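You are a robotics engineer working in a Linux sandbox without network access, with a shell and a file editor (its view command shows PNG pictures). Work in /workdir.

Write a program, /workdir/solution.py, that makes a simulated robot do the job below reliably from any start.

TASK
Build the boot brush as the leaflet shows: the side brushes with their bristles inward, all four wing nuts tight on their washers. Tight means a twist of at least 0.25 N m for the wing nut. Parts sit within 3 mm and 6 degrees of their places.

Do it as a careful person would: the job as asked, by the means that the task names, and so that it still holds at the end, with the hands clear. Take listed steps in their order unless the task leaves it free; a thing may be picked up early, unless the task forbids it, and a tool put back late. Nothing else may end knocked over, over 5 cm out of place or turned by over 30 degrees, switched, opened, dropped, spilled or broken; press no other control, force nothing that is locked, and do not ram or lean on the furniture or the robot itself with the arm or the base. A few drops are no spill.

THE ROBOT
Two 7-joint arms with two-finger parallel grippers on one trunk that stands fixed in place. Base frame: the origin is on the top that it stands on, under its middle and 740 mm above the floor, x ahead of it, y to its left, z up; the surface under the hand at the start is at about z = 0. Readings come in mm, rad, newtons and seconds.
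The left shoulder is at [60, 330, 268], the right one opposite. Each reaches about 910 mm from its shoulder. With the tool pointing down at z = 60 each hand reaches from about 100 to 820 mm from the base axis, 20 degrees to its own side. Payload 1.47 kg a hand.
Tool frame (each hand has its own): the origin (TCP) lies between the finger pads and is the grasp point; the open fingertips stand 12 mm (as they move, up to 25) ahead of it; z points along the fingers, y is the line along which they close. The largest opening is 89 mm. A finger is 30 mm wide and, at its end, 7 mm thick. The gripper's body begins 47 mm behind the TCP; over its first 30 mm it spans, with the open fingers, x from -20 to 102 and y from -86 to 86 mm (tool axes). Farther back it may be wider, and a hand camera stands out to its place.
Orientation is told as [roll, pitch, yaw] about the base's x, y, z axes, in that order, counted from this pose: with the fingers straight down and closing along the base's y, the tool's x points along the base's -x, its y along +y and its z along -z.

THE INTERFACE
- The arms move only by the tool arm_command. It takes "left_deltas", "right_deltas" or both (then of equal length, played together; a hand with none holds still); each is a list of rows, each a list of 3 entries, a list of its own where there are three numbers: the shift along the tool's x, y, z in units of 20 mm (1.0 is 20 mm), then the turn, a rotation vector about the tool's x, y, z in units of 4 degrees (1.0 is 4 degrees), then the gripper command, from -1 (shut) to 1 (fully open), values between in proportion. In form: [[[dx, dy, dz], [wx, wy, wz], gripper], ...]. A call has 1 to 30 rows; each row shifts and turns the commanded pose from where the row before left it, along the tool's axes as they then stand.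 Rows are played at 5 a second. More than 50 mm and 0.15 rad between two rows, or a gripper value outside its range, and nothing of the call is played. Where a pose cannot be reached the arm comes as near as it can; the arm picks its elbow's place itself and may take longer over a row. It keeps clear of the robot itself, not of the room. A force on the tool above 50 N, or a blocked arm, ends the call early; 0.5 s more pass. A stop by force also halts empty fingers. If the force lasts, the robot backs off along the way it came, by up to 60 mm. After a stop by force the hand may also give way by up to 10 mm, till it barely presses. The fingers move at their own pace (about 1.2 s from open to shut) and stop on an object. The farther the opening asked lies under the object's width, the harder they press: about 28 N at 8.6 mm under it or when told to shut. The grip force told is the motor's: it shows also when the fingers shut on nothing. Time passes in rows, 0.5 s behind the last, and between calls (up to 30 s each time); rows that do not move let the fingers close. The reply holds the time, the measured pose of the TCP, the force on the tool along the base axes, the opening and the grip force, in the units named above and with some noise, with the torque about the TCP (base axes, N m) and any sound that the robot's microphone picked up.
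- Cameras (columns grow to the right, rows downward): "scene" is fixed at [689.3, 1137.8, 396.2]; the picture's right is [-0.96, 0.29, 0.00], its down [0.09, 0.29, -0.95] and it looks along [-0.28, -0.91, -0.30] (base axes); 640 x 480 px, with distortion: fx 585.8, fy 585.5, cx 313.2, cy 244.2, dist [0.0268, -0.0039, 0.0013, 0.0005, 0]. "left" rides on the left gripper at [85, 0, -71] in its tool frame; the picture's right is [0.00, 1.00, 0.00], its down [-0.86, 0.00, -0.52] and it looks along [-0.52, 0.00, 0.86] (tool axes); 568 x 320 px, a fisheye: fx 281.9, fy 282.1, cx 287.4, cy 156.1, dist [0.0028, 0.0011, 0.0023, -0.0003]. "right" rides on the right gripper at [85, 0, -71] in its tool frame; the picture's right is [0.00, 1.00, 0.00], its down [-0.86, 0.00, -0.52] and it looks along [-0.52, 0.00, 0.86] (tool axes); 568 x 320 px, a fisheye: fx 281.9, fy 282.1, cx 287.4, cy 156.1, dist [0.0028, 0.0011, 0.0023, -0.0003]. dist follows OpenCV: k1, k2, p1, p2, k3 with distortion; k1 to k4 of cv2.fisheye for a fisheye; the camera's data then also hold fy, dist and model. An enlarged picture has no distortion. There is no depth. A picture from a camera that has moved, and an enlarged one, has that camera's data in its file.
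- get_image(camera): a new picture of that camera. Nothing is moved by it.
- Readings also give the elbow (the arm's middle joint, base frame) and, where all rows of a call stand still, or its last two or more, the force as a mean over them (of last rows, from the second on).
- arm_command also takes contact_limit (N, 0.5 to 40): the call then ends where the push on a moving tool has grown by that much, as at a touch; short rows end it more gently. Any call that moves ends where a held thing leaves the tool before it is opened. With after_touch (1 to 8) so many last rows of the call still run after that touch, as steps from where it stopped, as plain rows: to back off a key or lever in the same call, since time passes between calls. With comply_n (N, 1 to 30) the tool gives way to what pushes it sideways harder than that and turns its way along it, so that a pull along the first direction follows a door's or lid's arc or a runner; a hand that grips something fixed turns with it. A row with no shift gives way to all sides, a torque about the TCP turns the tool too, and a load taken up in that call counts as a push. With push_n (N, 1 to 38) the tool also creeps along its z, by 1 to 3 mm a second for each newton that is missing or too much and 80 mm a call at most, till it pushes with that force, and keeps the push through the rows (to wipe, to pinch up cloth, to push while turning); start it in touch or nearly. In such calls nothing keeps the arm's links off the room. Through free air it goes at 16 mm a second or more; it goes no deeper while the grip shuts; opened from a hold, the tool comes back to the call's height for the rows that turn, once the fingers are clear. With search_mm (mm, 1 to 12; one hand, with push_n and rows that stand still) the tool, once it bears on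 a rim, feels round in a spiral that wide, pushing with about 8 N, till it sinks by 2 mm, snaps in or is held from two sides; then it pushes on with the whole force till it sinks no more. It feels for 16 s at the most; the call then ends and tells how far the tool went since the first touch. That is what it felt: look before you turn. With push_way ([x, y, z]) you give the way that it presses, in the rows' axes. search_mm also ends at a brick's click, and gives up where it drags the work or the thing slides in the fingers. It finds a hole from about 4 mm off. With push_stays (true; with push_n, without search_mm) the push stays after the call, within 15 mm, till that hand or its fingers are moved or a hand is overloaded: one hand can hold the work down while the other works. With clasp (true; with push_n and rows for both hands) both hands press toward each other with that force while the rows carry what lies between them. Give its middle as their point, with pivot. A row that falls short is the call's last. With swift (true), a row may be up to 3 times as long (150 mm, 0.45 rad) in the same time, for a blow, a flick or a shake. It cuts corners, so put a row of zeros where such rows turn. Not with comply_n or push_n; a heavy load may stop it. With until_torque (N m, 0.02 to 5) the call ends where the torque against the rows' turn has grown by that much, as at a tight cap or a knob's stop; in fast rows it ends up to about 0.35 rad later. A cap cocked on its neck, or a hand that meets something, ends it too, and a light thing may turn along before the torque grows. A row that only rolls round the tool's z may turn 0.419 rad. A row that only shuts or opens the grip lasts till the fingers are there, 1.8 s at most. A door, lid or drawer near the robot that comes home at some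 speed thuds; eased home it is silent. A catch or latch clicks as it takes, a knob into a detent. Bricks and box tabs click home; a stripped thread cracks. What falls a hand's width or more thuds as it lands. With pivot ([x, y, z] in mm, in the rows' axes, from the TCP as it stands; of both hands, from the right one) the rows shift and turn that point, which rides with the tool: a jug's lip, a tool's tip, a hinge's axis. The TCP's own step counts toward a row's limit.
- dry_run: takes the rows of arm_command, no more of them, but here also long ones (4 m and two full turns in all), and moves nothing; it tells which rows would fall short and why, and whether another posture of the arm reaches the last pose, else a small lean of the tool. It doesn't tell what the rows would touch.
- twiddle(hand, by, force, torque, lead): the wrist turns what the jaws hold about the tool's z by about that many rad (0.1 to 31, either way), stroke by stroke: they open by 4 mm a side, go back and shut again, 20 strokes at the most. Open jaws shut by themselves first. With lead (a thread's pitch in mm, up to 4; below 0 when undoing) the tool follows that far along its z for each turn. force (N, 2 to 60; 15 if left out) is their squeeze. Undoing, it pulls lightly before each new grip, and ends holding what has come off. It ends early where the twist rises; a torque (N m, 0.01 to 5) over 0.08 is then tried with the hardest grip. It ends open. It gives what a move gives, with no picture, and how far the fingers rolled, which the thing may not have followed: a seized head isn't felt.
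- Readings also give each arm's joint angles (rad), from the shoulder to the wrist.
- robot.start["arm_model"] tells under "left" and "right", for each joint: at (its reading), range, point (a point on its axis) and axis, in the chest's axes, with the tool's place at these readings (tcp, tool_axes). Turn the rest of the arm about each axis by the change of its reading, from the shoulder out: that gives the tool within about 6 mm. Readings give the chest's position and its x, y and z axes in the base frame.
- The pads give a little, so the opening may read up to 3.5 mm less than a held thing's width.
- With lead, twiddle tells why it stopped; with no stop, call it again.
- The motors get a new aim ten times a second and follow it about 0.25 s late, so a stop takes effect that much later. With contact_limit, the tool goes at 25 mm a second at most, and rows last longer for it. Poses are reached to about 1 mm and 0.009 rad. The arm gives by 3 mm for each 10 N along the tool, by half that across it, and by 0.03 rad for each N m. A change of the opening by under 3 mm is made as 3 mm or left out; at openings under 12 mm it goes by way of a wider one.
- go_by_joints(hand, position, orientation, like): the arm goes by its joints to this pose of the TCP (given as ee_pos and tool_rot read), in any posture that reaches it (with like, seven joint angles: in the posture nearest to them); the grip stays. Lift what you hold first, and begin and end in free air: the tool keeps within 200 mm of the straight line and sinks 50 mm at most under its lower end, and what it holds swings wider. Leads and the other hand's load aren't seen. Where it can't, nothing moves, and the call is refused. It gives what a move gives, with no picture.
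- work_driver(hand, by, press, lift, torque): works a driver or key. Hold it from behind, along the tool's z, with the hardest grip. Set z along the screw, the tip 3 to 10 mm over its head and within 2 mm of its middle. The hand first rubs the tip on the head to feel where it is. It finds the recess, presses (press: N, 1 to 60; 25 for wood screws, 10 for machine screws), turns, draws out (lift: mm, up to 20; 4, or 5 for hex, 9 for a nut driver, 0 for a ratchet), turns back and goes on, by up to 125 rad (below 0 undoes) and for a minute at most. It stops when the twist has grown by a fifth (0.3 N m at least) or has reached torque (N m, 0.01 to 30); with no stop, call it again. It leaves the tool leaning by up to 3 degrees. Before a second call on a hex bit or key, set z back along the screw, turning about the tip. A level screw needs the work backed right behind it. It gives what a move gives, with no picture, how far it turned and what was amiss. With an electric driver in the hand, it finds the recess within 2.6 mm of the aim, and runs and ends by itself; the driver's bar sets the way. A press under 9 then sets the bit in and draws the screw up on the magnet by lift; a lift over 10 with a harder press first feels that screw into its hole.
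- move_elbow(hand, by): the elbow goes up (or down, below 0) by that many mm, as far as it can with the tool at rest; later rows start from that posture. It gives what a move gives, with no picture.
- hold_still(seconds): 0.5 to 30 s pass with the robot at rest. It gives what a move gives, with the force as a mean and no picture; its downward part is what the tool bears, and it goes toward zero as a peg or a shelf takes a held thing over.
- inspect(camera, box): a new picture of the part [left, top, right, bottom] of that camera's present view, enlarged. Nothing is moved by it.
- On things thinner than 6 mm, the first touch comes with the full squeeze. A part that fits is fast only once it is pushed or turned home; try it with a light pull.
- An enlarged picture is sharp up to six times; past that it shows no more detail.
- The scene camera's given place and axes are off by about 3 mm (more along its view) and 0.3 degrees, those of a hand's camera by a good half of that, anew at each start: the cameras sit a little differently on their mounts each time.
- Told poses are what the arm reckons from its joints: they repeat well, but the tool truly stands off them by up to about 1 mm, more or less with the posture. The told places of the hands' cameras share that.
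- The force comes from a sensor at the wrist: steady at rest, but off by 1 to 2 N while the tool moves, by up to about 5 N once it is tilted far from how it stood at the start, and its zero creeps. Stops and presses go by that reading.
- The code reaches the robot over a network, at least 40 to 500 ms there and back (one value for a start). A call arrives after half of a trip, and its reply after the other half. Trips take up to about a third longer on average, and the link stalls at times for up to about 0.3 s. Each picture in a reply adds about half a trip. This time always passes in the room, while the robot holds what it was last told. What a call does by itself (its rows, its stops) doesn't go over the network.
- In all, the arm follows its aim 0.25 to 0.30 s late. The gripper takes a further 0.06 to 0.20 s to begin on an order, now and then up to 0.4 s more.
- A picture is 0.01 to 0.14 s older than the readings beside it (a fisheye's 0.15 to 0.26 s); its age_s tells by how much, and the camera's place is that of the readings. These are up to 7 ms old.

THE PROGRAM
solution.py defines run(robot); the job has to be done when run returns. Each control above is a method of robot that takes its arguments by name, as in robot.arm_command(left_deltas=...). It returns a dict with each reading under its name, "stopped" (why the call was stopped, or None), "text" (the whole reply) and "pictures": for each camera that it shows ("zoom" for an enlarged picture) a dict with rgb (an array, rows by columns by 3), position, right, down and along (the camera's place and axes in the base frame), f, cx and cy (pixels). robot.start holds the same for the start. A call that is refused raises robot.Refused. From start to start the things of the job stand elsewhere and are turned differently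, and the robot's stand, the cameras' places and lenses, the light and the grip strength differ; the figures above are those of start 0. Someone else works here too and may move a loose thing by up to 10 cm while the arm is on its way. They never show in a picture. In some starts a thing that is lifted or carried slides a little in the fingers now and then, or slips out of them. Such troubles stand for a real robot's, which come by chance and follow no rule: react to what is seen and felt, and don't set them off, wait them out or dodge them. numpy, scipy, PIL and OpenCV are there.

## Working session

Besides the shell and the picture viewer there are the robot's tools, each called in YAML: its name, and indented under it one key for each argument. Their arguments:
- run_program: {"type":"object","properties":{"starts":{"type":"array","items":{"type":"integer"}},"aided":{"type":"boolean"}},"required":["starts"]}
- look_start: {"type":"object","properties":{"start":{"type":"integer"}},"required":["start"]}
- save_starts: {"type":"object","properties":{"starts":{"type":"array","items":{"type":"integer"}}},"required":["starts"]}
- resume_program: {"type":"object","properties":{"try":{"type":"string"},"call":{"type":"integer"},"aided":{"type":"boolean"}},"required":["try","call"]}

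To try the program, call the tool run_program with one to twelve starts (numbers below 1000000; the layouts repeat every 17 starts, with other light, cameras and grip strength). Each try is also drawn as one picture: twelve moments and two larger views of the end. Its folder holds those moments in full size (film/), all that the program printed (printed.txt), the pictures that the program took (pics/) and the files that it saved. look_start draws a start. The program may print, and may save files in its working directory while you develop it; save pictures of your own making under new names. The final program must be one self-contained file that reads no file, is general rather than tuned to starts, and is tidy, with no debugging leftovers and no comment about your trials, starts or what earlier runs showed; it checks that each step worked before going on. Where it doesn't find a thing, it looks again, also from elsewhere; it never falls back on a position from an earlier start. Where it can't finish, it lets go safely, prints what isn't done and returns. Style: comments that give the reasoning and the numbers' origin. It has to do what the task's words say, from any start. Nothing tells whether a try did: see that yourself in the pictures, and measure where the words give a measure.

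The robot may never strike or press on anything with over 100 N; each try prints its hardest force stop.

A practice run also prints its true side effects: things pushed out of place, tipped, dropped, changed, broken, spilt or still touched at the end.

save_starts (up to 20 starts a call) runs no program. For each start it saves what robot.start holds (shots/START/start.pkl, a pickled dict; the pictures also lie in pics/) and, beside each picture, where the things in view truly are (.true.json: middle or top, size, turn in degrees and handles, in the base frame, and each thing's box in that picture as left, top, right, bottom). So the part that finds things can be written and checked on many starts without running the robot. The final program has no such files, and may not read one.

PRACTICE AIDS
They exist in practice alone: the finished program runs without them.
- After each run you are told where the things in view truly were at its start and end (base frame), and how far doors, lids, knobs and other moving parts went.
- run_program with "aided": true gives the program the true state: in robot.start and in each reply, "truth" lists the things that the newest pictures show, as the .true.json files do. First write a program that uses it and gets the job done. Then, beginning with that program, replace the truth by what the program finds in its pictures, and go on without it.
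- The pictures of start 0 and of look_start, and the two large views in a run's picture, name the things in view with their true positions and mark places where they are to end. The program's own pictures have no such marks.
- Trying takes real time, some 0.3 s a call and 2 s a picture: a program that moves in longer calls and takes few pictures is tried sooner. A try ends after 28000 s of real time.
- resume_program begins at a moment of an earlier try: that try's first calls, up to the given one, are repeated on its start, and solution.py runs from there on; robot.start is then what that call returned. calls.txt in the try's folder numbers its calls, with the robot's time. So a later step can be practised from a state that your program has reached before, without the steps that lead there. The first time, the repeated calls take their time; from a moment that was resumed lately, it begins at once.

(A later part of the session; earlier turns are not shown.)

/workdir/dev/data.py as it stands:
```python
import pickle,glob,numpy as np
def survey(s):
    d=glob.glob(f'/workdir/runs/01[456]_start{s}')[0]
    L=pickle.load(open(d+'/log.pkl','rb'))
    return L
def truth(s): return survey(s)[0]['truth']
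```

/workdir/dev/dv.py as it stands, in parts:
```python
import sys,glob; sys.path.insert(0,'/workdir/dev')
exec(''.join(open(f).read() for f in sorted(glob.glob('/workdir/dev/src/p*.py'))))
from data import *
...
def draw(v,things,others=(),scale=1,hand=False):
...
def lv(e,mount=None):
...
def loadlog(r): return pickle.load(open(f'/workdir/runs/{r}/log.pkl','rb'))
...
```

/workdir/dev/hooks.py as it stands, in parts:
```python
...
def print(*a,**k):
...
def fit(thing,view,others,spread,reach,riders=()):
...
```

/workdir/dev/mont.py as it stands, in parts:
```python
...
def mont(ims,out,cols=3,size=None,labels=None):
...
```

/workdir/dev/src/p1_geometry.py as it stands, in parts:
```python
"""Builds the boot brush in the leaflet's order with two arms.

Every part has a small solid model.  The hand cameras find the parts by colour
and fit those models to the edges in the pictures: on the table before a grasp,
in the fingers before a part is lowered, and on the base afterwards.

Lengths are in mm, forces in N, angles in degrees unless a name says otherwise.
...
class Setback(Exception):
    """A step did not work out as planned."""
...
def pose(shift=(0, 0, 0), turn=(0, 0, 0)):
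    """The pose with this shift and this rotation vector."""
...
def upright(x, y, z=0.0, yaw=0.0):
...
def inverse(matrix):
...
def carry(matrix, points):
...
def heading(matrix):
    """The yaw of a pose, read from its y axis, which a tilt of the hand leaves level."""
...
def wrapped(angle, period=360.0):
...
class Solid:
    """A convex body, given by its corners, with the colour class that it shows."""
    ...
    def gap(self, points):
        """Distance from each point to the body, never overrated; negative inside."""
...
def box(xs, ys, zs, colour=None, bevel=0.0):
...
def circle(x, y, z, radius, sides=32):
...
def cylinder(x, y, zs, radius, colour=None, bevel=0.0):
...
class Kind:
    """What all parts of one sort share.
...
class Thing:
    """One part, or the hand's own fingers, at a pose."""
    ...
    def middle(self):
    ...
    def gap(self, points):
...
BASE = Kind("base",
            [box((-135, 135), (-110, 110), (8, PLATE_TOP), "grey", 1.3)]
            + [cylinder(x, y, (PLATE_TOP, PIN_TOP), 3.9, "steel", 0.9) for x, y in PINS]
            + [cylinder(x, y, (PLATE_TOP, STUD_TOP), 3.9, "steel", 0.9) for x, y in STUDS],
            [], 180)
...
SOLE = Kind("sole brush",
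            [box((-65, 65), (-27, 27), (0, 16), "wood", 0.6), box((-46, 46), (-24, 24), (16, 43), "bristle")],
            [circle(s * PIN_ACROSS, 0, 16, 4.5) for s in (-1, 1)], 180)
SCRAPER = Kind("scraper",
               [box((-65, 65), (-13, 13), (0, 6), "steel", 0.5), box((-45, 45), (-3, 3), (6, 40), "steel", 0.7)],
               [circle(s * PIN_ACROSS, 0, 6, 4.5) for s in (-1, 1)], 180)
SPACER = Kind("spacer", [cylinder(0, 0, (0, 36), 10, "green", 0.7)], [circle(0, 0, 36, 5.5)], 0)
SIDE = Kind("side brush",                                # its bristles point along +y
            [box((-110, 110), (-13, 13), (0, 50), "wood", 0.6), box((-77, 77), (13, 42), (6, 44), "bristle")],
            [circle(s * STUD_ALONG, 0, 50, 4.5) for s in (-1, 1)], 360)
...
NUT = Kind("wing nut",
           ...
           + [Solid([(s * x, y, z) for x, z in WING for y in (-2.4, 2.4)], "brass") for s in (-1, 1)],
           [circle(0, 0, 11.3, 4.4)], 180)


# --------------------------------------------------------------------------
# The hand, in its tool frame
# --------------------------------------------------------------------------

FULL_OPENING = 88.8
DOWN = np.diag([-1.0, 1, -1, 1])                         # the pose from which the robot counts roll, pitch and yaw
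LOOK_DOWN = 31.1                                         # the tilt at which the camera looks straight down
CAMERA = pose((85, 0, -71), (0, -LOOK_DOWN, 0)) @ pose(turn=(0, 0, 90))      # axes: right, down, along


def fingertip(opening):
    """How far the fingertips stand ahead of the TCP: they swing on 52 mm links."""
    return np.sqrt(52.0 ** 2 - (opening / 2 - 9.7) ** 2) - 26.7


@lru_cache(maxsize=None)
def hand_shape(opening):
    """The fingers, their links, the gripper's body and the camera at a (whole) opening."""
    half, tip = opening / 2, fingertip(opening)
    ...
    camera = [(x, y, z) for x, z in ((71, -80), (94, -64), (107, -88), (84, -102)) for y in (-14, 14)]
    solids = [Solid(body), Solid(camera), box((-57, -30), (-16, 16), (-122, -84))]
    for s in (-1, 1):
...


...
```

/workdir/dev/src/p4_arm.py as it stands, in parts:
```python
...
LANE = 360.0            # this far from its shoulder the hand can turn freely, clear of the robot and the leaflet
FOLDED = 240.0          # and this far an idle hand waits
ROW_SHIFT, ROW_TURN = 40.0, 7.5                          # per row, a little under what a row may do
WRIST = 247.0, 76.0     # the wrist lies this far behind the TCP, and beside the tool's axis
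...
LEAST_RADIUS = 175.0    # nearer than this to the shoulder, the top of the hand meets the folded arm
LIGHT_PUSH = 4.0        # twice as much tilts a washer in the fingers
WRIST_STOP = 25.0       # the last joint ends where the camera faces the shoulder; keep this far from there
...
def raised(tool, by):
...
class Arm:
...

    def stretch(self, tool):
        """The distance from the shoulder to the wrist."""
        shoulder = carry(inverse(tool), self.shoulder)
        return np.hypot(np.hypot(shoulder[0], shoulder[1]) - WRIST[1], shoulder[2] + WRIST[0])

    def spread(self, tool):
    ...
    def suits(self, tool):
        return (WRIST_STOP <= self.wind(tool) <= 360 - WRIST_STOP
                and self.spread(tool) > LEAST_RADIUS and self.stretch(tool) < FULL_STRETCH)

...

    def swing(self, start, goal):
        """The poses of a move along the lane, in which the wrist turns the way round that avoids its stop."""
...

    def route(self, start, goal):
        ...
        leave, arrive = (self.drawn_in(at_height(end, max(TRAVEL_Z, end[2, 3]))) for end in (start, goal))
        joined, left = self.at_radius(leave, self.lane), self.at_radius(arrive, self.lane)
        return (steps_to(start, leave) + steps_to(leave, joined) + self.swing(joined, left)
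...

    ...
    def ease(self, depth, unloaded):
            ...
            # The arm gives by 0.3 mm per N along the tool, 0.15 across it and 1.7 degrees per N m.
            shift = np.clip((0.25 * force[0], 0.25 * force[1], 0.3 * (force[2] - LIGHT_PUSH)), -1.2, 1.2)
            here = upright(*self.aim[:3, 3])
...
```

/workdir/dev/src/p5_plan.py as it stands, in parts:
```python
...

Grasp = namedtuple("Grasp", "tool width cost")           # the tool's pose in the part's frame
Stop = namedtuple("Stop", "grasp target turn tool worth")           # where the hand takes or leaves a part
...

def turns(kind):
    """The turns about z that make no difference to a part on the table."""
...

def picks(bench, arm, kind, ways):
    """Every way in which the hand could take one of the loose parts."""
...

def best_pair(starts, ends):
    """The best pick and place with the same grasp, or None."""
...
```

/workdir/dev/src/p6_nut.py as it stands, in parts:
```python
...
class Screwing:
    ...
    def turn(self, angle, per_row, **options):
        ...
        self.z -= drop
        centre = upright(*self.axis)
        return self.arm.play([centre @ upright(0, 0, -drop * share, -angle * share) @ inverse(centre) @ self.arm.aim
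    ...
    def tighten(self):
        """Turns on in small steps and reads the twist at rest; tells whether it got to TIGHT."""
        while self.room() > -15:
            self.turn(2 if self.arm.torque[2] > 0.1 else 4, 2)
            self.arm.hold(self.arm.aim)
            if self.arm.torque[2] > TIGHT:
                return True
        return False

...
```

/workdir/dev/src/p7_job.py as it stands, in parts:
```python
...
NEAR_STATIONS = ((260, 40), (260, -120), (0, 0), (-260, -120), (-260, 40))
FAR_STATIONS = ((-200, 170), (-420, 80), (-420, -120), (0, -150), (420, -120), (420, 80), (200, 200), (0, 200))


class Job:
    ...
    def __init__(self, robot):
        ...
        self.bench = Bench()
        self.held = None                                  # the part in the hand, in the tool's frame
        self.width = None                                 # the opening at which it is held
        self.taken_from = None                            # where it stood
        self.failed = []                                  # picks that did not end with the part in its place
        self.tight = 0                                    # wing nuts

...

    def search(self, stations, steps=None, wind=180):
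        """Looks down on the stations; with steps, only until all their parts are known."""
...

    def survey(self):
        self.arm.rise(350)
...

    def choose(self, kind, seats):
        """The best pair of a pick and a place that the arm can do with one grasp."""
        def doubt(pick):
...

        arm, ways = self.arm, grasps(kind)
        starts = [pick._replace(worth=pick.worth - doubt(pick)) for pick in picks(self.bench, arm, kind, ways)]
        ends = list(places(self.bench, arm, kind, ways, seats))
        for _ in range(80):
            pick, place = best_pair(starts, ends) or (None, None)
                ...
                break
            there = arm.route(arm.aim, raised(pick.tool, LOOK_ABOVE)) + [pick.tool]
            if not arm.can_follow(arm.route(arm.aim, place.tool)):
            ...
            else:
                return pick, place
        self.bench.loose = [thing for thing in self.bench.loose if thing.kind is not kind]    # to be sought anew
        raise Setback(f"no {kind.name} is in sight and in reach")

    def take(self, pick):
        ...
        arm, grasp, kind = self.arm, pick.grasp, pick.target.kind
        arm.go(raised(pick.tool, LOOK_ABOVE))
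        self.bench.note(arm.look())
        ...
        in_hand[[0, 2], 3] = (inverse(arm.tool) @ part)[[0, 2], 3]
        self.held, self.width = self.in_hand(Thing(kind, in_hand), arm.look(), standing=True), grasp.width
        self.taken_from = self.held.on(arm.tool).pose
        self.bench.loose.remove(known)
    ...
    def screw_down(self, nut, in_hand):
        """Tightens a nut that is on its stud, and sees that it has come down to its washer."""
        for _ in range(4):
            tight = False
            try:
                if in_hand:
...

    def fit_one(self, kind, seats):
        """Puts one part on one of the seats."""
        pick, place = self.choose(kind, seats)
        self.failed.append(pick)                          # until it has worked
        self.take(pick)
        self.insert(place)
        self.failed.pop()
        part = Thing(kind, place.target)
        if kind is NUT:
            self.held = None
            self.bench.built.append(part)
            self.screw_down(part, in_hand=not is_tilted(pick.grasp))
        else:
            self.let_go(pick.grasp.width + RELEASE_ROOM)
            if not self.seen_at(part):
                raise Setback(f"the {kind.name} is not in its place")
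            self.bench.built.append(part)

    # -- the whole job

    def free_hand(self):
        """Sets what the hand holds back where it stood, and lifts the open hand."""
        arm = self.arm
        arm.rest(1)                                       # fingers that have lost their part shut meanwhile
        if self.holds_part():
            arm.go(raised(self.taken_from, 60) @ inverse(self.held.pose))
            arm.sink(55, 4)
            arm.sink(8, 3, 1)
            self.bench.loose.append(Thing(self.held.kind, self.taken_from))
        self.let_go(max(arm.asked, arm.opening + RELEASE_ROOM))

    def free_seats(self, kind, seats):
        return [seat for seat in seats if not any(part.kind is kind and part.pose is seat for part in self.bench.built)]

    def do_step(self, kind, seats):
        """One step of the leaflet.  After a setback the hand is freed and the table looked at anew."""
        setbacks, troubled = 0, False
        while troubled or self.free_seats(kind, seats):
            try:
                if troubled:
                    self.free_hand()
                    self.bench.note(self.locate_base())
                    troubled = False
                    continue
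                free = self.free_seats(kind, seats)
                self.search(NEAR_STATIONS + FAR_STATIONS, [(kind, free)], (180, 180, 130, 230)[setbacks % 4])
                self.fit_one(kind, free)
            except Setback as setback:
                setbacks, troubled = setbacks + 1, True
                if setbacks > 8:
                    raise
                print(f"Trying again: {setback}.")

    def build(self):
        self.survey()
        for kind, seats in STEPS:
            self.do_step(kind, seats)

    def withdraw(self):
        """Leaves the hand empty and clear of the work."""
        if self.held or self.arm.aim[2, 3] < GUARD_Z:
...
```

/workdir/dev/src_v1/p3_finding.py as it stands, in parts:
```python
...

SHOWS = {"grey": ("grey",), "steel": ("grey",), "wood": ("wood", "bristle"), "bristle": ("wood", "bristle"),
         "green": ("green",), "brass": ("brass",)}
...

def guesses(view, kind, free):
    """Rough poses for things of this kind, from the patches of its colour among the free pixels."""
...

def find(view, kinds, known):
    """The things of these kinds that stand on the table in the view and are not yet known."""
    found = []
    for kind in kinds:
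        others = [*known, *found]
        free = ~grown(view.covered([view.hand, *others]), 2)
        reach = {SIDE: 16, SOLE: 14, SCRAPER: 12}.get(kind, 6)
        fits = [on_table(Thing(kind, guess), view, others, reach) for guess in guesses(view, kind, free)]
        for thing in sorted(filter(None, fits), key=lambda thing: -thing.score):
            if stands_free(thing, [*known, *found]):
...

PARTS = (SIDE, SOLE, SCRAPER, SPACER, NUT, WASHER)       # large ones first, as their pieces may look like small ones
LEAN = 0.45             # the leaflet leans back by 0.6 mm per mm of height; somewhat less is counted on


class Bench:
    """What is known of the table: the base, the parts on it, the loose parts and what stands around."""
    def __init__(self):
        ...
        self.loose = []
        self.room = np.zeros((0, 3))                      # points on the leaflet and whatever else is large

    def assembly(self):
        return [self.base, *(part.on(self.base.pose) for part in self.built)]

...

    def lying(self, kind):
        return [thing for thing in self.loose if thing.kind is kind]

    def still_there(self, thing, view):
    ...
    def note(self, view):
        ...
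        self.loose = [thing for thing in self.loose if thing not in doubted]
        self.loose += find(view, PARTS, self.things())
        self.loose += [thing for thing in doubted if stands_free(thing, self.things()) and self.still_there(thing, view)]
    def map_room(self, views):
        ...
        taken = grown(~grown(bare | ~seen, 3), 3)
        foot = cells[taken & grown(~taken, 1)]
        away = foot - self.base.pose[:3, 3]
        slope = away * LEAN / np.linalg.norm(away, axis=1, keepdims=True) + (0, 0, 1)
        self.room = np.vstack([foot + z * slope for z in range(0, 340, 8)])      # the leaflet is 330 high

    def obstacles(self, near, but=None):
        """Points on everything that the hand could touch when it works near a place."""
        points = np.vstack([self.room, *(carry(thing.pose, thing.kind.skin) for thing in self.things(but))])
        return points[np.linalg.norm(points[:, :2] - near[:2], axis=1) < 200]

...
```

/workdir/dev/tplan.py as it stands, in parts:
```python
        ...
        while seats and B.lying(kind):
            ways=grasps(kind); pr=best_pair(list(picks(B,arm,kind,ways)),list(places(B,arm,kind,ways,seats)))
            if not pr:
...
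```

```bash
cd /workdir; cp -r dev/src dev/src_v2; python3 - <<'E'
import re
def sub(f,a,b,n=1):
    p='dev/src/'+f; s=open(p).read(); assert s.count(a)>=1,(f,a); assert n==0 or s.count(a)==n,(f,a,s.count(a)); open(p,'w').write(s.replace(a,b))
# geometry
sub('p1_geometry.py','''"""Builds the boot brush in the leaflet's order with two arms.

Every part has a small solid model.  The hand cameras find the parts by colour
and fit those models to the edges in the pictures: on the table before a grasp,
in the fingers before a part is lowered, and on the base afterwards.
''','''"""Builds the boot brush in the leaflet's order.

Every part has a small solid model.  The hand camera finds the parts by colour,
and those models are fitted to the edges in its pictures: on the table before a
grasp, in the fingers before a part is lowered, and on the base afterwards.
''')
sub('p1_geometry.py','''           [circle(0, 0, 11.3, 4.4)], 180)

''','''           [circle(0, 0, 11.3, 4.4)], 180)


def on_its_side(kind, radius, roll, symmetry):
    """The kind as it lies when it has fallen over, with its top toward +x."""
    rest = pose((0, 0, radius), (0, 90, 0)) @ upright(0, 0, -kind.height / 2, 90 + roll)
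    solids = [Solid(carry(rest, solid.corners), solid.colour) for solid in kind.solids]
    return Kind("fallen " + kind.name, solids, [], symmetry)


# The small parts may topple when they are dropped.  A nut then rolls until one wing is on the table.
FALLEN = {SPACER: [on_its_side(SPACER, 10, 0, 180)],
          WASHER: [on_its_side(WASHER, 12, 0, 180)],
          NUT: [on_its_side(NUT, 9, roll, 360) for roll in (-20, 20)]}


def is_fallen(kind):
    return any(kind in kinds for kinds in FALLEN.values())

''')
# finding
sub('p3_finding.py','''def guesses(view, kind, free):''','''def guesses(view, kind, free):''')
sub('p3_finding.py','''def find(view, kinds, known):
    """The things of these kinds that stand on the table in the view and are not yet known."""
    found = []
    for kind in kinds:
        others = [*known, *found]
        free = ~grown(view.covered([view.hand, *others]), 2)
        reach = {SIDE: 16, SOLE: 14, SCRAPER: 12}.get(kind, 6)
        fits = [on_table(Thing(kind, guess), view, others, reach) for guess in guesses(view, kind, free)]
''','''def fallen_guesses(view, kind, free):
    """For each patch of a small part's colour, the few ways of lying there that cover it best."""
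    shown = view.classes[SHOWS[kind.solids[0].colour][0]]
    for at, _, length, _ in blobs(view, grown(~grown((shown < 0.4) | ~free, 1), 1), 10, 18):
        if length < 60:
            things = [Thing(fallen, upright(*at, 0, yaw)) for fallen in FALLEN[kind] for yaw in range(0, fallen.symmetry, 20)]
            yield from sorted(things, key=lambda thing: (0.4 - shown[view.covered([thing])]).sum())[:4]


def find(view, known, also_fallen):
    """The parts that are on the table in the view and not yet known."""
    found = []
    for kind in PARTS:
        others = [*known, *found]
        free = ~grown(view.covered([view.hand, *others]), 2)
        reach = {SIDE: 16, SOLE: 14, SCRAPER: 12}.get(kind, 6)
        rough = [Thing(kind, guess) for guess in guesses(view, kind, free)]
        if also_fallen and kind in FALLEN:
            rough += fallen_guesses(view, kind, free)
        fits = [on_table(thing, view, others, reach) for thing in rough]
''')
sub('p3_finding.py','''PARTS = (SIDE, SOLE, SCRAPER, SPACER, NUT, WASHER)       # large ones first, as their pieces may look like small ones
LEAN = 0.45             # the leaflet leans back by 0.6 mm per mm of height; somewhat less is counted on


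''','')
sub('p3_finding.py','''SHOWS = {''','''PARTS = (SIDE, SOLE, SCRAPER, SPACER, NUT, WASHER)       # large ones first, as their pieces may look like small ones
LEAN = 0.55             # the leaflet leans back by 0.6 mm per mm of height; a little less is counted on
SHOWS = {''')
sub('p3_finding.py','''        self.room = np.zeros((0, 3))                      # points on the leaflet and whatever else is large
''','''        self.room = np.zeros((0, 3))                      # points on the leaflet and whatever else is large
        self.spots = np.zeros((0, 3))                     # points with bare table around them
        self.upset = False                                # whether a part may have fallen over
''')
sub('p3_finding.py','find(view, PARTS, self.things())','find(view, self.things(), self.upset)')
sub('p3_finding.py','''        foot = cells[taken & grown(~taken, 1)]
        away = foot - self.base.pose[:3, 3]
        slope = away * LEAN / np.linalg.norm(away, axis=1, keepdims=True) + (0, 0, 1)
        self.room = np.vstack([foot + z * slope for z in range(0, 340, 8)])      # the leaflet is 330 high
''','''        self.spots = cells[::8, ::8][~grown(taken | ~seen, 10)[::8, ::8]]
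        taken = ~grown(~taken, 1)                         # shadows make an area seem a cell larger
        count, areas = cv2.connectedComponents(np.uint8(taken))
        for area in range(1, count):
            foot = cells[(areas == area) & grown(~taken, 1)]
            distance = np.linalg.norm(foot - self.base.pose[:3, 3], axis=1, keepdims=True)
            away = (foot - self.base.pose[:3, 3]) / distance
            back = away[distance[:, 0] < distance.min() + 15].mean(0)             # square to its nearest side
            slope = LEAN * np.where(away @ back[:, None] > 0.5, back, away) + (0, 0, 1)
            self.room = np.vstack([self.room, *(foot + z * slope for z in range(0, 340, 8))])      # the leaflet is 330 high
''')
# arm
sub('p4_arm.py','''FOLDED = 240.0          # and this far an idle hand waits
''','''LANE_ENDS = 60.0        # to either side of straight ahead; beyond, the robot's own post and other arm are near
FOLDED = 240.0          # this far from its shoulder an idle hand waits
''')
sub('p4_arm.py','''    def swing(self, start, goal):''','''    def onto_lane(self, tool):
        """The nearest pose in the lane, with the wrist wound the same."""
        bearing, shoulder = self.bearing(tool[:3, 3]), upright(*self.shoulder[:2])
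        excess = bearing - np.clip(bearing, -LANE_ENDS, LANE_ENDS)
        return shoulder @ upright(0, 0, 0, -excess) @ inverse(shoulder) @ self.at_radius(tool, self.lane)

    def swing(self, start, goal):''')
sub('p4_arm.py','self.at_radius(leave, self.lane), self.at_radius(arrive, self.lane)','self.onto_lane(leave), self.onto_lane(arrive)')
# nut
sub('p6_nut.py','centre = upright(*self.axis)','centre = upright(*self.arm.aim[:2, 3])')
sub('p6_nut.py','''        """Turns on in small steps and reads the twist at rest; tells whether it got to TIGHT."""
        while self.room() > -15:
            self.turn(2 if self.arm.torque[2] > 0.1 else 4, 2)
            self.arm.hold(self.arm.aim)
            if self.arm.torque[2] > TIGHT:
                return True
''','''        """Turns on in small steps; tells whether the twist got to TIGHT.

        It grows by 0.02 N m a degree.  Under load single readings scatter by 0.1 N m, so six are averaged.
        """
        twists = [0.0] * 6
        while self.room() > -15:
            self.turn(2 if max(twists) > 0.1 else 4, 2)
            twists.append(self.arm.torque[2])
            self.arm.hold(self.arm.aim)
            twists.append(self.arm.torque[2])
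            if np.mean(twists[-6:]) > TIGHT:
                return True
''')
E
cat > /tmp/t1.py <<'E'
exec(open('/workdir/dev/dv.py').read())
import time
for k in sum(FALLEN.values(),[]): print(k.name,k.corners.min(0),k.corners.max(0))
L=loadlog('027_start44'); ims=[]
for i in (81,82,86,88,90,92,94,96,99,101):
    v=lv(L[i]); known=[t for t in v.things if t.kind is BASE or t.pose[2,3]>10]
    t0=time.time(); a=find(v,known,False); t1=time.time(); b=find(v,known,True); t2=time.time()
    f=lambda l:[(t.kind.name,*t.pose[:2,3].round(1).tolist(),round(heading(t.pose)),round(t.score,2)) for t in l]
    print(i,v.tag,f(a),f(b),f'{t1-t0:.1f} {t2-t1:.1f}')
    for t in b:
        q=v.project(t.middle[None])[0].round().astype(int)*2; r=int(70*v.f/np.linalg.norm(v.camera[:3,3]-t.middle))
        ims.append(cv2.resize(cv2.copyMakeBorder(draw(v,[t],scale=2),400,400,400,400,cv2.BORDER_CONSTANT)[q[1]+400-r:q[1]+400+r,q[0]+400-r:q[0]+400+r],(300,300)))
mont(ims,'/tmp/m.png',4)
E
python3 /tmp/t1.py
```

```text
fallen spacer [-18. -10.  -0.] [18. 10. 20.]
fallen washer [ -4. -12.   0.] [ 4. 12. 24.]
fallen wing nut [-10.95 -19.33   0.01] [10.95 19.33 17.99]
fallen wing nut [-10.95 -19.33   0.01] [10.95 19.33 17.99]
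81 look_at [('wing nut', 133.4, -14.5, 0, 0.49)] [('wing nut', 133.4, -14.5, 0, 0.49)] 0.4 0.8
82 take [('wing nut', 203.6, -32.0, 44, 0.8)] [('fallen wing nut', 135.4, -15.5, 118, 0.83), ('wing nut', 203.6, -32.0, 44, 0.8)] 0.4 0.6
86 take [] [('fallen wing nut', 135.7, -15.6, 119, 0.84)] 0.2 0.4
88 take [] [('fallen wing nut', 140.5, -13.6, 119, 0.86)] 0.2 0.4
90 take [] [('fallen wing nut', 140.7, -13.7, 117, 0.88)] 0.2 0.3
92 take [] [('fallen wing nut', 141.0, -13.7, 119, 0.86)] 0.2 0.3
94 take [] [] 0.1 0.3
96 take [] [] 0.2 0.4
99 take [] [('fallen wing nut', 133.0, -14.6, 90, 0.87)] 0.2 0.4
101 take [] [('fallen wing nut', 133.6, -15.3, 91, 0.87)] 0.2 0.3
```

```bash
cd /workdir; cat > /tmp/t2.py <<'E'
exec(open('/workdir/dev/dv.py').read())
L=loadlog('027_start44'); ims=[]
for i in (81,82,86,88,92,94,96,99):
    v=lv(L[i]); known=[t for t in v.things if t.kind is BASE or t.pose[2,3]>10]
    free=~grown(v.covered([v.hand,*known]),2); out=[]
    for g in fallen_guesses(v,NUT,free):
        if np.linalg.norm(g.pose[:2,3]-(135,-15))>20: continue
        t,sh=fit(g,v,known,(3,3,0,0,0,8),6); la=look_alike(t,v,known); out.append((sh*la[0]*la[1],t))
        print(i,FALLEN[NUT].index(g.kind),g.pose[:2,3],round(heading(g.pose)),'->',t.pose[:2,3],round(heading(t.pose)),f'{sh:.2f}',np.round(la,2),f'{in_sight(t,v,[]):.2f}')
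    if not out: continue
    t=max(out,key=lambda o:o[0])[1]
    q=v.project(t.middle[None])[0].round().astype(int)*2; r=int(70*v.f/np.linalg.norm(v.camera[:3,3]-t.middle))
    ims.append(cv2.resize(cv2.copyMakeBorder(draw(v,[t],scale=2),400,400,400,400,cv2.BORDER_CONSTANT)[q[1]+400-r:q[1]+400+r,q[0]+400-r:q[0]+400+r],(330,330)))
mont(ims,'/tmp/m.png',4)
E
python3 /tmp/t2.py
```

```text
81 0 [137.35 -16.7 ] 120 -> [135.28 -15.04] 119 0.00 [0.78 0.99] 0.77
81 1 [137.35 -16.7 ] -40 -> [134.14 -14.51] -44 0.00 [0.67 0.87] 0.75
81 1 [137.35 -16.7 ] -60 -> [135.41 -15.52] -56 0.62 [0.7  0.97] 0.82
81 1 [137.35 -16.7 ] -20 -> [137.35 -16.7 ] -20 0.00 [0.65 0.89] 0.84
82 0 [136.73 -15.02] 120 -> [135.3  -15.46] 118 1.00 [0.83 1.  ] 1.00
82 0 [136.73 -15.02] 140 -> [135.45 -14.87] 123 0.89 [0.81 1.  ] 1.00
82 0 [136.73 -15.02] 100 -> [134.01 -15.15] 107 0.73 [0.8  0.93] 1.00
82 1 [136.73 -15.02] -100 -> [137.05 -15.19] -99 0.29 [0.55 0.71] 1.00
86 0 [137.13 -15.48] 120 -> [135.66 -15.64] 119 1.00 [0.84 1.  ] 1.00
86 0 [137.13 -15.48] 140 -> [136.66 -13.73] 133 0.72 [0.77 0.95] 1.00
86 1 [137.13 -15.48] 140 -> [133.83 -16.46] 129 0.58 [0.71 0.92] 1.00
86 1 [137.13 -15.48] 120 -> [133.41 -16.35] 126 0.64 [0.72 0.92] 1.00
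88 1 [140.17 -14.59] 120 -> [140.48 -13.64] 119 1.00 [0.87 0.98] 1.00
88 0 [140.17 -14.59] 120 -> [142.25 -13.02] 109 0.61 [0.77 0.82] 1.00
88 0 [140.17 -14.59] 100 -> [142.2  -12.98] 108 0.62 [0.78 0.82] 1.00
88 1 [140.17 -14.59] 100 -> [140.39 -13.65] 118 0.99 [0.88 0.98] 1.00
92 1 [140.61 -14.64] 120 -> [140.99 -13.7 ] 119 1.00 [0.87 0.98] 1.00
92 0 [140.61 -14.64] 100 -> [142.61 -13.07] 108 0.63 [0.78 0.82] 1.00
92 0 [140.61 -14.64] 120 -> [142.67 -13.12] 109 0.63 [0.78 0.82] 1.00
92 1 [140.61 -14.64] 100 -> [140.89 -13.72] 118 0.99 [0.88 0.98] 1.00
94 0 [136.42 -13.04] 120 -> [137.1 -10.1] 123 0.82 [0.86 0.98] 1.00
94 1 [136.42 -13.04] 100 -> [133.97 -12.53] 107 0.54 [0.82 0.78] 1.00
94 1 [136.42 -13.04] 120 -> [136.54 -10.49] 126 0.63 [0.81 0.76] 1.00
94 0 [136.42 -13.04] 100 -> [133.24 -12.25] 98 0.66 [0.81 0.83] 1.00
96 0 [139.67 -14.29] 100 -> [136.73 -14.39] 111 0.56 [0.82 0.72] 1.00
96 0 [139.67 -14.29] 120 -> [141.51 -12.01] 124 0.46 [0.78 0.74] 1.00
96 1 [139.67 -14.29] 120 -> [137.1  -11.78] 109 0.70 [0.85 0.83] 1.00
96 1 [139.67 -14.29] 100 -> [136.67 -11.79] 106 0.66 [0.84 0.8 ] 1.00
99 0 [133.59 -15.04] 100 -> [132.99 -14.59] 90 1.00 [0.88 0.99] 1.00
99 0 [133.59 -15.04] 80 -> [132.89 -14.58] 89 1.00 [0.88 0.98] 1.00
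99 1 [133.59 -15.04] 100 -> [130.33 -14.56] 93 0.59 [0.71 0.81] 1.00
99 1 [133.59 -15.04] 80 -> [138.4  -14.44] 89 0.55 [0.7  0.76] 1.00
```

View /tmp/m.png

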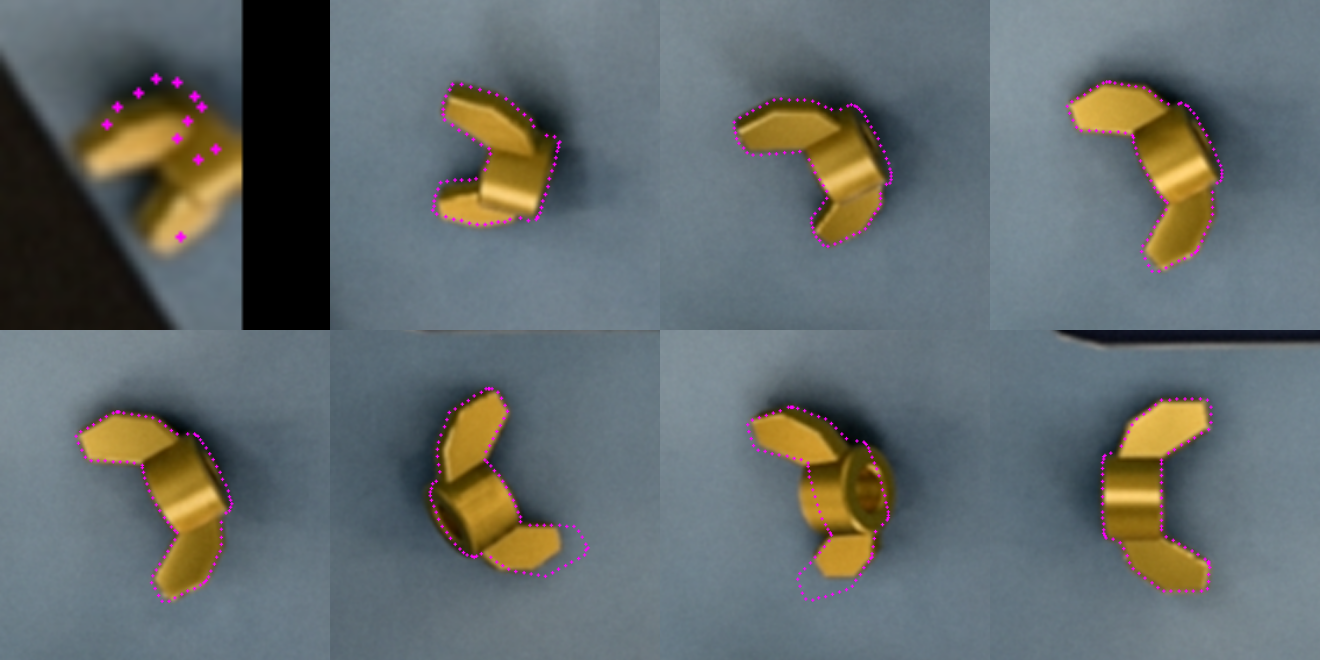

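```bash
cd /workdir; cat > /tmp/t3.py <<'E'
exec(open('/workdir/dev/dv.py').read())
g=np.stack(np.meshgrid(np.arange(-20,20,.4),np.arange(-10,10,.4),np.arange(0,22,.4)),-1).reshape(-1,3)+.2
ins=(Thing(NUT,np.eye(4)).gap(g)<0)&(np.hypot(g[:,0],g[:,1])>4.2); com=g[ins].mean(0); print(com)
rng=np.random.default_rng(0); from collections import Counter
for cz in (com[2],8,11):
  C=Counter(); c=NUT.corners-(0,0,cz)
  for _ in range(1500):
    d=rng.normal(size=3); d/=np.linalg.norm(d)
    for s in (0.05,)*40+(0.02,)*20+(0.005,)*10:
        T=d+rng.normal(size=(40,3))*s; T=np.vstack([d,T/np.linalg.norm(T,axis=1)[:,None]]); h=(c@T.T).max(0); d=T[h.argmin()]
    C[(int(round(np.degrees(np.arccos(-d[2]))/3)*3),int(round(np.degrees(np.arctan2(abs(d[0]),abs(d[1])))/5)*5) if d[2]>-0.99 else 0,round(float(h.min()),0))]+=1
  print(cz,C.most_common(8))
E
python3 /tmp/t3.py
```

```text
[-0.    0.    8.65]
8.650150150150111 [((90, 15, 9.0), 591), ((0, 0, 9.0), 400), ((123, 0, 9.0), 320), ((90, 5, 9.0), 103), ((180, 5, 13.0), 24), ((180, 0, 13.0), 20), ((180, 10, 13.0), 10), ((180, 20, 13.0), 7)]
8 [((90, 15, 9.0), 540), ((0, 0, 8.0), 468), ((123, 0, 9.0), 275), ((90, 5, 9.0), 153), ((180, 5, 14.0), 18), ((180, 0, 14.0), 16), ((180, 10, 14.0), 7), ((180, 20, 14.0), 4)]
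11 [((123, 0, 8.0), 1195), ((0, 0, 11.0), 210), ((180, 5, 11.0), 22), ((180, 0, 11.0), 21), ((180, 10, 11.0), 9), ((42, 85, 14.0), 7), ((180, 15, 11.0), 6), ((180, 35, 11.0), 6)]
```

```bash
cd /workdir; cat > /tmp/sub.py <<'E'
def sub(f,a,b,n=1):
    p='/workdir/dev/src/'+f; s=open(p).read(); assert s.count(a)>=1,(f,a); assert n==0 or s.count(a)==n,(f,a,s.count(a)); open(p,'w').write(s.replace(a,b))
def between(f,a,b,new):
    p='/workdir/dev/src/'+f; s=open(p).read(); i=s.index(a); j=s.index(b,i) if b else len(s); open(p,'w').write(s[:i]+new+s[j:])
E
python3 - <<'E'
exec(open('/tmp/sub.py').read())
between('p1_geometry.py','def on_its_side','# -----','''class Fallen(Kind):
    """A part as it lies when it has toppled by that pitch, with its top toward +x."""

    def __init__(self, kind, symmetry, pitch=90, roll=0):
        turned = pose(turn=(0, pitch, 0)) @ upright(0, 0, 0, 90 + roll)
        corners = carry(turned, kind.corners)
        low, high = corners.min(0), corners.max(0)
        rest = upright(-(low[0] + high[0]) / 2, 0, -low[2]) @ turned
        super().__init__("fallen " + kind.name, [Solid(carry(rest, solid.corners), solid.colour) for solid in kind.solids], [], symmetry)
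        self.pitch, self.width = pitch, high[1] - low[1]


# The small parts may topple when they are dropped.  A nut then rolls on its hub, as far
# as its wings let it, or it tips on until both wings are on the table.
FALLEN = {SPACER: [Fallen(SPACER, 180)],
          WASHER: [Fallen(WASHER, 180)],
          NUT: [Fallen(NUT, 360, roll=roll) for roll in (-20, -7, 7, 20)] + [Fallen(NUT, 360, pitch=123)]}


''')
sub('p1_geometry.py','''    """The fingers, their links, the gripper's body and the camera at a (whole) opening."""''','''    """The fingers, their links, the gripper's body, the camera and the arm's last link at a (whole) opening."""''')
sub('p1_geometry.py','box((-57, -30), (-16, 16), (-122, -84))]','box((-57, -30), (-16, 16), (-122, -84)), cylinder(0, 0, (-300, -190), 55)]')
sub('p3_finding.py','''        if length < 60:
            things = [Thing(fallen, upright(*at, 0, yaw)) for fallen in FALLEN[kind] for yaw in range(0, fallen.symmetry, 20)]
            yield from sorted(things, key=lambda thing: (0.4 - shown[view.covered([thing])]).sum())[:4]
''','''        for fallen in FALLEN[kind] if length < 60 else ():
            things = [Thing(fallen, upright(*at, 0, yaw)) for yaw in range(0, fallen.symmetry, 20)]
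            yield from sorted(things, key=lambda thing: (0.4 - shown[view.covered([thing])]).sum())[:2]
''')
sub('p3_finding.py','''    def lying(self, kind):
        return [thing for thing in self.loose if thing.kind is kind]
''','''    def of_kind(self, kind):
        return [thing for thing in self.loose if thing.kind is kind]

    def fallen(self, kind):
        return [thing for thing in self.loose if thing.kind in FALLEN.get(kind, ())]
''')
sub('p3_finding.py','''    def obstacles(self, near, but=None):''','''    def obstacles(self, near, but=None, within=200):''')
sub('p3_finding.py','axis=1) < 200]','axis=1) < within]')
sub('p4_arm.py','''    def stretch(self, tool):
        """The distance from the shoulder to the wrist."""
        shoulder = carry(inverse(tool), self.shoulder)
        return np.hypot(np.hypot(shoulder[0], shoulder[1]) - WRIST[1], shoulder[2] + WRIST[0])
''','''    def wrist(self, tool):
        """Where the wrist is: it lies on the side of the tool that faces the shoulder."""
        side = carry(inverse(tool), self.shoulder)[:2]
        return carry(tool, (*side * WRIST[1] / np.linalg.norm(side), -WRIST[0]))

    def stretch(self, tool):
        return np.linalg.norm(self.wrist(tool) - self.shoulder)
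''')
sub('p4_arm.py','''        return (WRIST_STOP <= self.wind(tool) <= 360 - WRIST_STOP
                and self.spread(tool) > LEAST_RADIUS and self.stretch(tool) < FULL_STRETCH)''','''        return (WRIST_STOP <= self.wind(tool) <= 360 - WRIST_STOP and self.spread(tool) > LEAST_RADIUS
                and self.stretch(tool) < FULL_STRETCH and self.wrist(tool)[2] > LOWEST_WRIST)''')
sub('p4_arm.py','''LIGHT_PUSH''','''LOWEST_WRIST = 175.0    # its housing then passes over the studs
LIGHT_PUSH''',0)
s=open('/workdir/dev/src/p4_arm.py').read()
s=s.replace('''- LOWEST_WRIST = 175.0    # its housing then passes over the studs
LIGHT_PUSH''','- LIGHT_PUSH'); open('/workdir/dev/src/p4_arm.py','w').write(s)
E
grep -n "LIGHT_PUSH\|LOWEST_WRIST" dev/src/*.py; grep -n "lying" dev/src/*.py dev/*.py | cut -c1-150
```

```text
dev/src/p4_arm.py:14:LOWEST_WRIST = 175.0    # its housing then passes over the studs
dev/src/p4_arm.py:15:LIGHT_PUSH = 4.0        # twice as much tilts a washer in the fingers
dev/src/p4_arm.py:86:                and self.stretch(tool) < FULL_STRETCH and self.wrist(tool)[2] > LOWEST_WRIST)
dev/src/p4_arm.py:227:            shift = np.clip((0.25 * force[0], 0.25 * force[1], 0.3 * (force[2] - LIGHT_PUSH)), -1.2, 1.2)
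dev/src/p3_finding.py:100:    """For each patch of a small part's colour, the few ways of lying there that cover it best."""
dev/src/p5_plan.py:75:    for thing in bench.lying(kind):
dev/src/p7_job.py:65:            if steps and all(len(self.bench.lying(kind)) >= len(seats) for kind, seats in steps):
dev/src/p7_job.py:110:        known = min(self.bench.lying(kind), key=lambda thing: np.linalg.norm(thing.middle - pick.target.middle), default=None)
dev/tplan.py:10:        while seats and B.lying(kind):
dev/tplan.py:13:                out.append(f'!!{kind.name} {[t.pose[:2,3].round() for t in B.lying(kind)]}'); B.loose=[t for t in B.loose if t.kind is
```

```bash
cd /workdir; sed -i 's/\.lying(/.of_kind(/g' dev/src/*.py dev/tplan.py; python3 - <<'E'
exec(open('/tmp/sub.py').read())
between('p5_plan.py','Grasp = namedtuple','def turns(kind)','''# A fallen part is taken with the hand at one of these two tilts and set down at the other, by its pitch.
# That leaves it well inside the angle from which it rights itself.  Beyond -39 the camera meets the table.
SWINGS = {90: (-39, 39), 123: (-39, 55)}

Grasp = namedtuple("Grasp", "tool width tilt cost")      # the tool's pose in the part's frame
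Stop = namedtuple("Stop", "grasp target turn tool worth")           # where the hand takes or leaves a part


def grasp_across(width, lowest, tilt=0, along=0, across=0, cost=0, yaw=0):
    """A grasp that closes along the part's y.

    lowest: the height of the fingertips' lower corner; along: their shift toward the camera's side.
    """
    sin, cos = np.sin(np.radians(tilt)), np.cos(np.radians(tilt))
    position = np.array([-along, across, lowest + 15 * abs(sin)]) + fingertip(width) * np.array([sin, 0, cos])
    return Grasp(upright(0, 0, 0, yaw) @ hand_pose(position, 0, tilt), width, tilt, cost + abs(tilt) / 8)


@lru_cache(maxsize=None)
def grasps(kind):
    """The ways to hold a part, which their cost ranks.

    A tilt of the hand reaches farther out or nearer to the robot, or lifts the camera over the studs.
    """
    if kind is SOLE:                                     # by its tufts, with the fingertips above the plate's edge
        return [grasp_across(48, 24, tilt, along, cost=abs(along) / 8) for tilt in (0, 15, -15) for along in (0, -15, 15)]
    if kind is SCRAPER:                                  # by its blade
        return [grasp_across(6, lowest, tilt, along, cost=abs(along) / 8 + lowest / 10)
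                for lowest in (16, 24) for tilt in (0, 12, 25, -12) for along in (0, -20, 25)]
    if kind is SIDE:                                     # over block and bristles, off the middle so that one end is in view
        return [grasp_across(55, lowest, tilt, 25, across, lowest / 10, yaw)
                for lowest in (15, 25) for tilt in (0, 15, -15) for across, yaw in ((14.5, 0), (-14.5, 180))]
    if kind is SPACER:                                   # by its top, as the stud comes up between the fingers
        return [grasp_across(20, 24)] + [grasp_across(20, 20, tilt, cost=8) for tilt in (15, -15)]
    if isinstance(kind, Fallen):                         # leaning toward its top; an upright hand can only move it
        return [grasp_across(kind.width, 1.5, tilt, 4.5 * np.sign(swing), cost=0 if tilt else 30, yaw=180 * (swing < 0))
                for swing in SWINGS[kind.pitch] for tilt in (swing, 0)]
    # A nut goes by its hub, with the wings between the fingers.  Tilted pads reach down to so low a part by one corner.
    width = 24 if kind is WASHER else 18
    return [grasp_across(width, 2.5)] + [grasp_across(width, 1.5, tilt, 9 * np.sign(tilt), cost=0.6 * abs(tilt))
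                                         for tilt in (15, -15, -25)]


def lookout(tool, grasp):
    """Where the hand looks at a part before it takes it with the tool at this pose."""
    return hand_pose(tool[:3, 3] + (0, 0, LOOK_ABOVE), heading(tool), np.clip(grasp.tilt, -25, 25))


''')
between('p5_plan.py','def picks(','def best_pair','''def picks(bench, arm, kind):
    """Every way in which the hand could take one of the loose parts."""
    for thing in bench.of_kind(kind):
        obstacles = bench.obstacles(thing.middle, thing, 330 if isinstance(kind, Fallen) else 200)
        for grasp, turn in itertools.product(grasps(kind), turns(kind)):
            tool = thing.pose @ upright(0, 0, 0, turn) @ grasp.tool
            if arm.suits(tool) and arm.suits(lookout(tool, grasp)):
                room = clearance(tool, grasp.width + PICK_ROOM, obstacles)
                if room > 1:
                    yield Stop(grasp, thing, turn, tool, worth(arm, tool, room) + 5 * thing.score)


def places(bench, arm, kind, seats):
    """Every way in which the hand could put a part on one of the free seats."""
    for seat in seats:
        where = bench.base.pose @ seat
        obstacles = bench.obstacles(where[:3, 3])
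        wound = arm.bearing(where[:3, 3]) + FIRST_WIND - heading(where)
        for grasp in grasps(kind):
            # A nut sits any way round.  An upright hand brings it wound up, and goes straight on to screw it down.
            for turn in turns(kind) if kind is not NUT else turns(WASHER) if grasp.tilt else [wound]:
                tool = at_height(where, release_height(kind, grasp, seat)) @ upright(0, 0, 0, turn) @ grasp.tool
                if arm.suits(tool) and arm.suits(at_height(tool, TRAVEL_Z)):
                    room = clearance(tool, grasp.width + RELEASE_ROOM, obstacles)
                    if room > 0:
                        yield Stop(grasp, seat, turn, tool, worth(arm, tool, room))


def clearings(bench, arm, kind):
    """Ways to set a fallen part down: on the freest spots in easy reach, where the hand can tilt both ways."""
    def merit(spot):
        near = bench.obstacles(spot)
        free = np.linalg.norm(near[near[:, 2] < 150, :2] - spot[:2], axis=1).min(initial=150)
        return free - abs(arm.radius(spot) - LANE - 60) / 2 - 5 * max(abs(arm.bearing(spot)) - LANE_ENDS, 0)

    down, up = SWINGS[kind.pitch]
    for spot in sorted(bench.spots, key=merit)[-10:]:
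        obstacles = bench.obstacles(spot, within=330)
        for yaw in arm.bearing(spot) + np.arange(60, 301, 20):
            tools = {taken: upright(*spot, yaw) @ grasp_across(kind.width, 0, tilt).tool
                     for taken, tilt in ((down, up), (up, down), (0, 0))}
            if all(arm.suits(tool) for tool in tools.values()):
                room = min(clearance(tool, kind.width + PICK_ROOM, obstacles) for tool in tools.values())
                if room > 10:
                    value = min(worth(arm, tool, room) for tool in tools.values()) + merit(spot) / 50
                    yield from (Stop(grasp, spot, 0, tools[grasp.tilt], value) for grasp in grasps(kind))


''')
J='p7_job.py'
between(J,'    def search(','    def survey','''    def knows_of(self, kind, count):
        return len(self.bench.of_kind(kind)) + len(self.bench.fallen(kind)) >= count

    def search(self, stations, steps=None, wind=180):
        """Looks down on the stations; with steps, only until all their parts are known."""
        views = []
        for station in stations:
            if steps and all(self.knows_of(kind, len(seats)) for kind, seats in steps):
                break
            view = self.look_at(carry(self.bench.base.pose, (*station, 0)), wind=wind)
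            if view:
                self.bench.note(view)
                views.append(view)
        return views

''')
sub(J,'''    def choose(self, kind, seats):
        """The best pair of a pick and a place that the arm can do with one grasp."""''','''    def choose(self, kind, ends):
        """The best pair of a pick and one of the places that the arm can do with one grasp."""''')
sub(J,'''        arm, ways = self.arm, grasps(kind)
        starts = [pick._replace(worth=pick.worth - doubt(pick)) for pick in picks(self.bench, arm, kind, ways)]
        ends = list(places(self.bench, arm, kind, ways, seats))
''','''        arm, ends = self.arm, list(ends)
        starts = [pick._replace(worth=pick.worth - doubt(pick)) for pick in picks(self.bench, arm, kind)]
''')
sub(J,'arm.route(arm.aim, raised(pick.tool, LOOK_ABOVE))','arm.route(arm.aim, lookout(pick.tool, pick.grasp))')
sub(J,'arm.go(raised(pick.tool, LOOK_ABOVE))','arm.go(lookout(pick.tool, grasp))')
sub(J,'''            else:
                return pick, place
''','''            else:
                self.failed.append(pick)                  # until it has worked
                return pick, place
''')
sub(J,'''        known = min(self.bench.of_kind(kind), key=lambda thing: np.linalg.norm(thing.middle - pick.target.middle), default=None)
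        if not known or np.linalg.norm(known.middle - pick.target.middle) > 15:
            raise Setback(f"the {kind.name} is no longer where it was")
        turn = heading(pick.target.pose) + pick.turn - heading(known.pose)
        if kind.symmetry:
            turn -= wrapped(turn, kind.symmetry)
        part = known.pose @ upright(0, 0, 0, turn)
''','''        known = next((thing for thing in self.bench.loose if thing.kind.name == kind.name
                      and np.linalg.norm(thing.middle - pick.target.middle) < 15), None)
        if not known:
            raise Setback(f"the {kind.name} is no longer where it was")
        turn = heading(pick.target.pose) + pick.turn - heading(known.pose)
        swing = wrapped(turn, kind.symmetry) if kind.symmetry else 0
        if abs(swing) > 30 or grasps(known.kind)[0].tilt != grasps(kind)[0].tilt:
            raise Setback(f"the {kind.name} lies otherwise than was thought")
        part = known.pose @ upright(0, 0, 0, turn - swing)
''')
sub(J,'''        self.held, self.width = self.in_hand(Thing(kind, in_hand), arm.look(), standing=True), grasp.width
''','''        held = Thing(known.kind, in_hand)
        self.held = held if isinstance(kind, Fallen) else self.in_hand(held, arm.look(), standing=True)
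        self.width = grasp.width
''')
between(J,'    def fit_one(','    def free_seats','''    def fit_one(self, kind, seats):
        """Puts one part on one of the seats."""
        pick, place = self.choose(kind, places(self.bench, self.arm, kind, seats))
        self.take(pick)
        self.insert(place)
        self.failed.pop()
        part = Thing(kind, place.target)
        if kind is NUT:
            self.screw_down(part, in_hand=not pick.grasp.tilt)
        else:
            self.let_go(pick.grasp.width + RELEASE_ROOM)
            if not self.seen_at(part):
                raise Setback(f"the {kind.name} is not in its place")
            self.bench.built.append(part)

    # -- mishaps

    def set_down(self, tool):
        """Lowers the held part onto the table by feel, with the hand near this pose."""
        self.arm.go(raised(tool, 60))
        self.arm.sink(50, 4)
        self.arm.sink(14, 3, 1)

    def stand_up(self, kind):
        """Takes a fallen part to a free spot and sets it on its foot, or lays it there so that this can be done next."""
        pick, place = self.choose(kind, clearings(self.bench, self.arm, kind))
        self.take(pick)
        self.check_grip()
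        self.set_down(place.tool)
        self.let_go(pick.grasp.width + PICK_ROOM)
        view = self.look_at(place.target, 300)
        if view:
            self.bench.note(view)

    def check_seats(self, kind, seats):
        """A part that is missing from the table may have dropped onto its seat."""
        for part in (Thing(kind, seat) for seat in seats):
            if not self.seen_at(part):
                continue
            if kind is NUT:
                self.screw_down(part, in_hand=False)
            else:
                self.bench.built.append(part)

    def free_hand(self):
        """Sets what the hand holds back where it stood, and lifts the open hand."""
        arm = self.arm
        arm.rest(1)                                       # fingers that have lost their part shut meanwhile
        if self.holds_part():
            self.set_down(self.taken_from @ inverse(self.held.pose))
            self.bench.loose.append(Thing(self.held.kind, self.taken_from))
        self.let_go(max(arm.asked, arm.opening + RELEASE_ROOM))

    # -- the whole job

''')
sub(J,'''        for _ in range(4):
            tight = False
''','''        self.held = None
        self.bench.built.append(nut)
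        for _ in range(4):
            tight = False
''')
between(J,'    def do_step(','    def build','''    def do_step(self, kind, seats):
        """One step of the leaflet.  After a setback the hand is freed and the table looked at anew."""
        bench, setbacks, troubled = self.bench, 0, False
        for _ in range(len(seats) + SPARE_TRIES):
            try:
                if troubled:
                    self.free_hand()
                    bench.note(self.locate_base())
                    troubled = False
                free = self.free_seats(kind, seats)
                self.search(NEAR_STATIONS + FAR_STATIONS, [(kind, free)], (180, 180, 130, 230)[setbacks % 4])
                if not self.knows_of(kind, len(free)):
                    self.check_seats(kind, free)
                free = self.free_seats(kind, seats)
                if not free:
                    return
                if bench.fallen(kind) and not bench.of_kind(kind):
                    self.stand_up(bench.fallen(kind)[0].kind)
                else:
                    self.fit_one(kind, free)
            except Setback as setback:
                print(f"Trying again: {setback}.")
                setbacks, troubled, bench.upset = setbacks + 1, True, True
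        raise Setback(f"too many tries at a {kind.name} have failed")

''')
sub(J,'''(200, 200), (0, 200))
''','''(200, 200), (0, 200))
SPARE_TRIES = 14        # in each step
''')
s=open('/workdir/dev/tplan.py').read().replace('ways=grasps(kind); ','').replace(',ways,seats',',seats').replace(',ways)',')'); open('/workdir/dev/tplan.py','w').write(s)
E
cat dev/tsurvey.py; cat dev/src/p*.py > /tmp/all.py; python3 -m pyflakes /tmp/all.py; grep -n benches dev/*.py | cut -c1-200
```

```text
exec(open('/workdir/dev/dv.py').read())
from collections import Counter
C=pickle.load(open('dev/cal.pkl','rb'))
for s in eval(sys.argv[1]):
    L=survey(s); T=true_things(truth(s)); B=Bench(); VV=[]
    for h,idx in(('left',(6,4,2)),('right',(16,14,12))):
        tab,mount,bp=C[s][h]; B.base=Thing(BASE,bp)
        for i in idx: v=mkview(L[i],tab,mount); v.i=i; VV.append(v); B.note(v)
    n=Counter(t.kind.name for t in B.loose)
    bad=[(f.kind.name,f.pose[:2,3].round(),round(f.score,2)) for f in B.loose if f.kind is not NUT and min(np.linalg.norm(t.pose[:2,3]-f.pose[:2,3]) for t in T if t.kind is f.kind)>4]
    print(s,[n[k.name] for k in PARTS],bad,[round(min([t.score for t in B.loose if t.kind is k]+[1]),2) for k in PARTS])
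    for t in T[1:]:
        if not any(f.kind is t.kind and np.linalg.norm(t.pose[:2,3]-f.pose[:2,3])<4 for f in B.loose):
            print('   missing',t.kind.name,t.pose[:2,3],[(v.i,round(in_sight(t,v,[]),2),np.round(look_alike(t,v,B.things()),2),round(fit(t,v,B.things(),(2,2,0,0,0,2),4)[1],2)) for v in VV if in_sight(t,v,[])>.5])
dev/dv.py:32:    d=pickle.load(open('/workdir/dev/benches.pkl','rb'))[s]; B=Bench(); B.base=Thing(BASE,d['base']); B.room=d['room']
dev/mkbench.py:11:pickle.dump(out,open('dev/benches.pkl','wb'))
python3.13: No module named pyflakes
```

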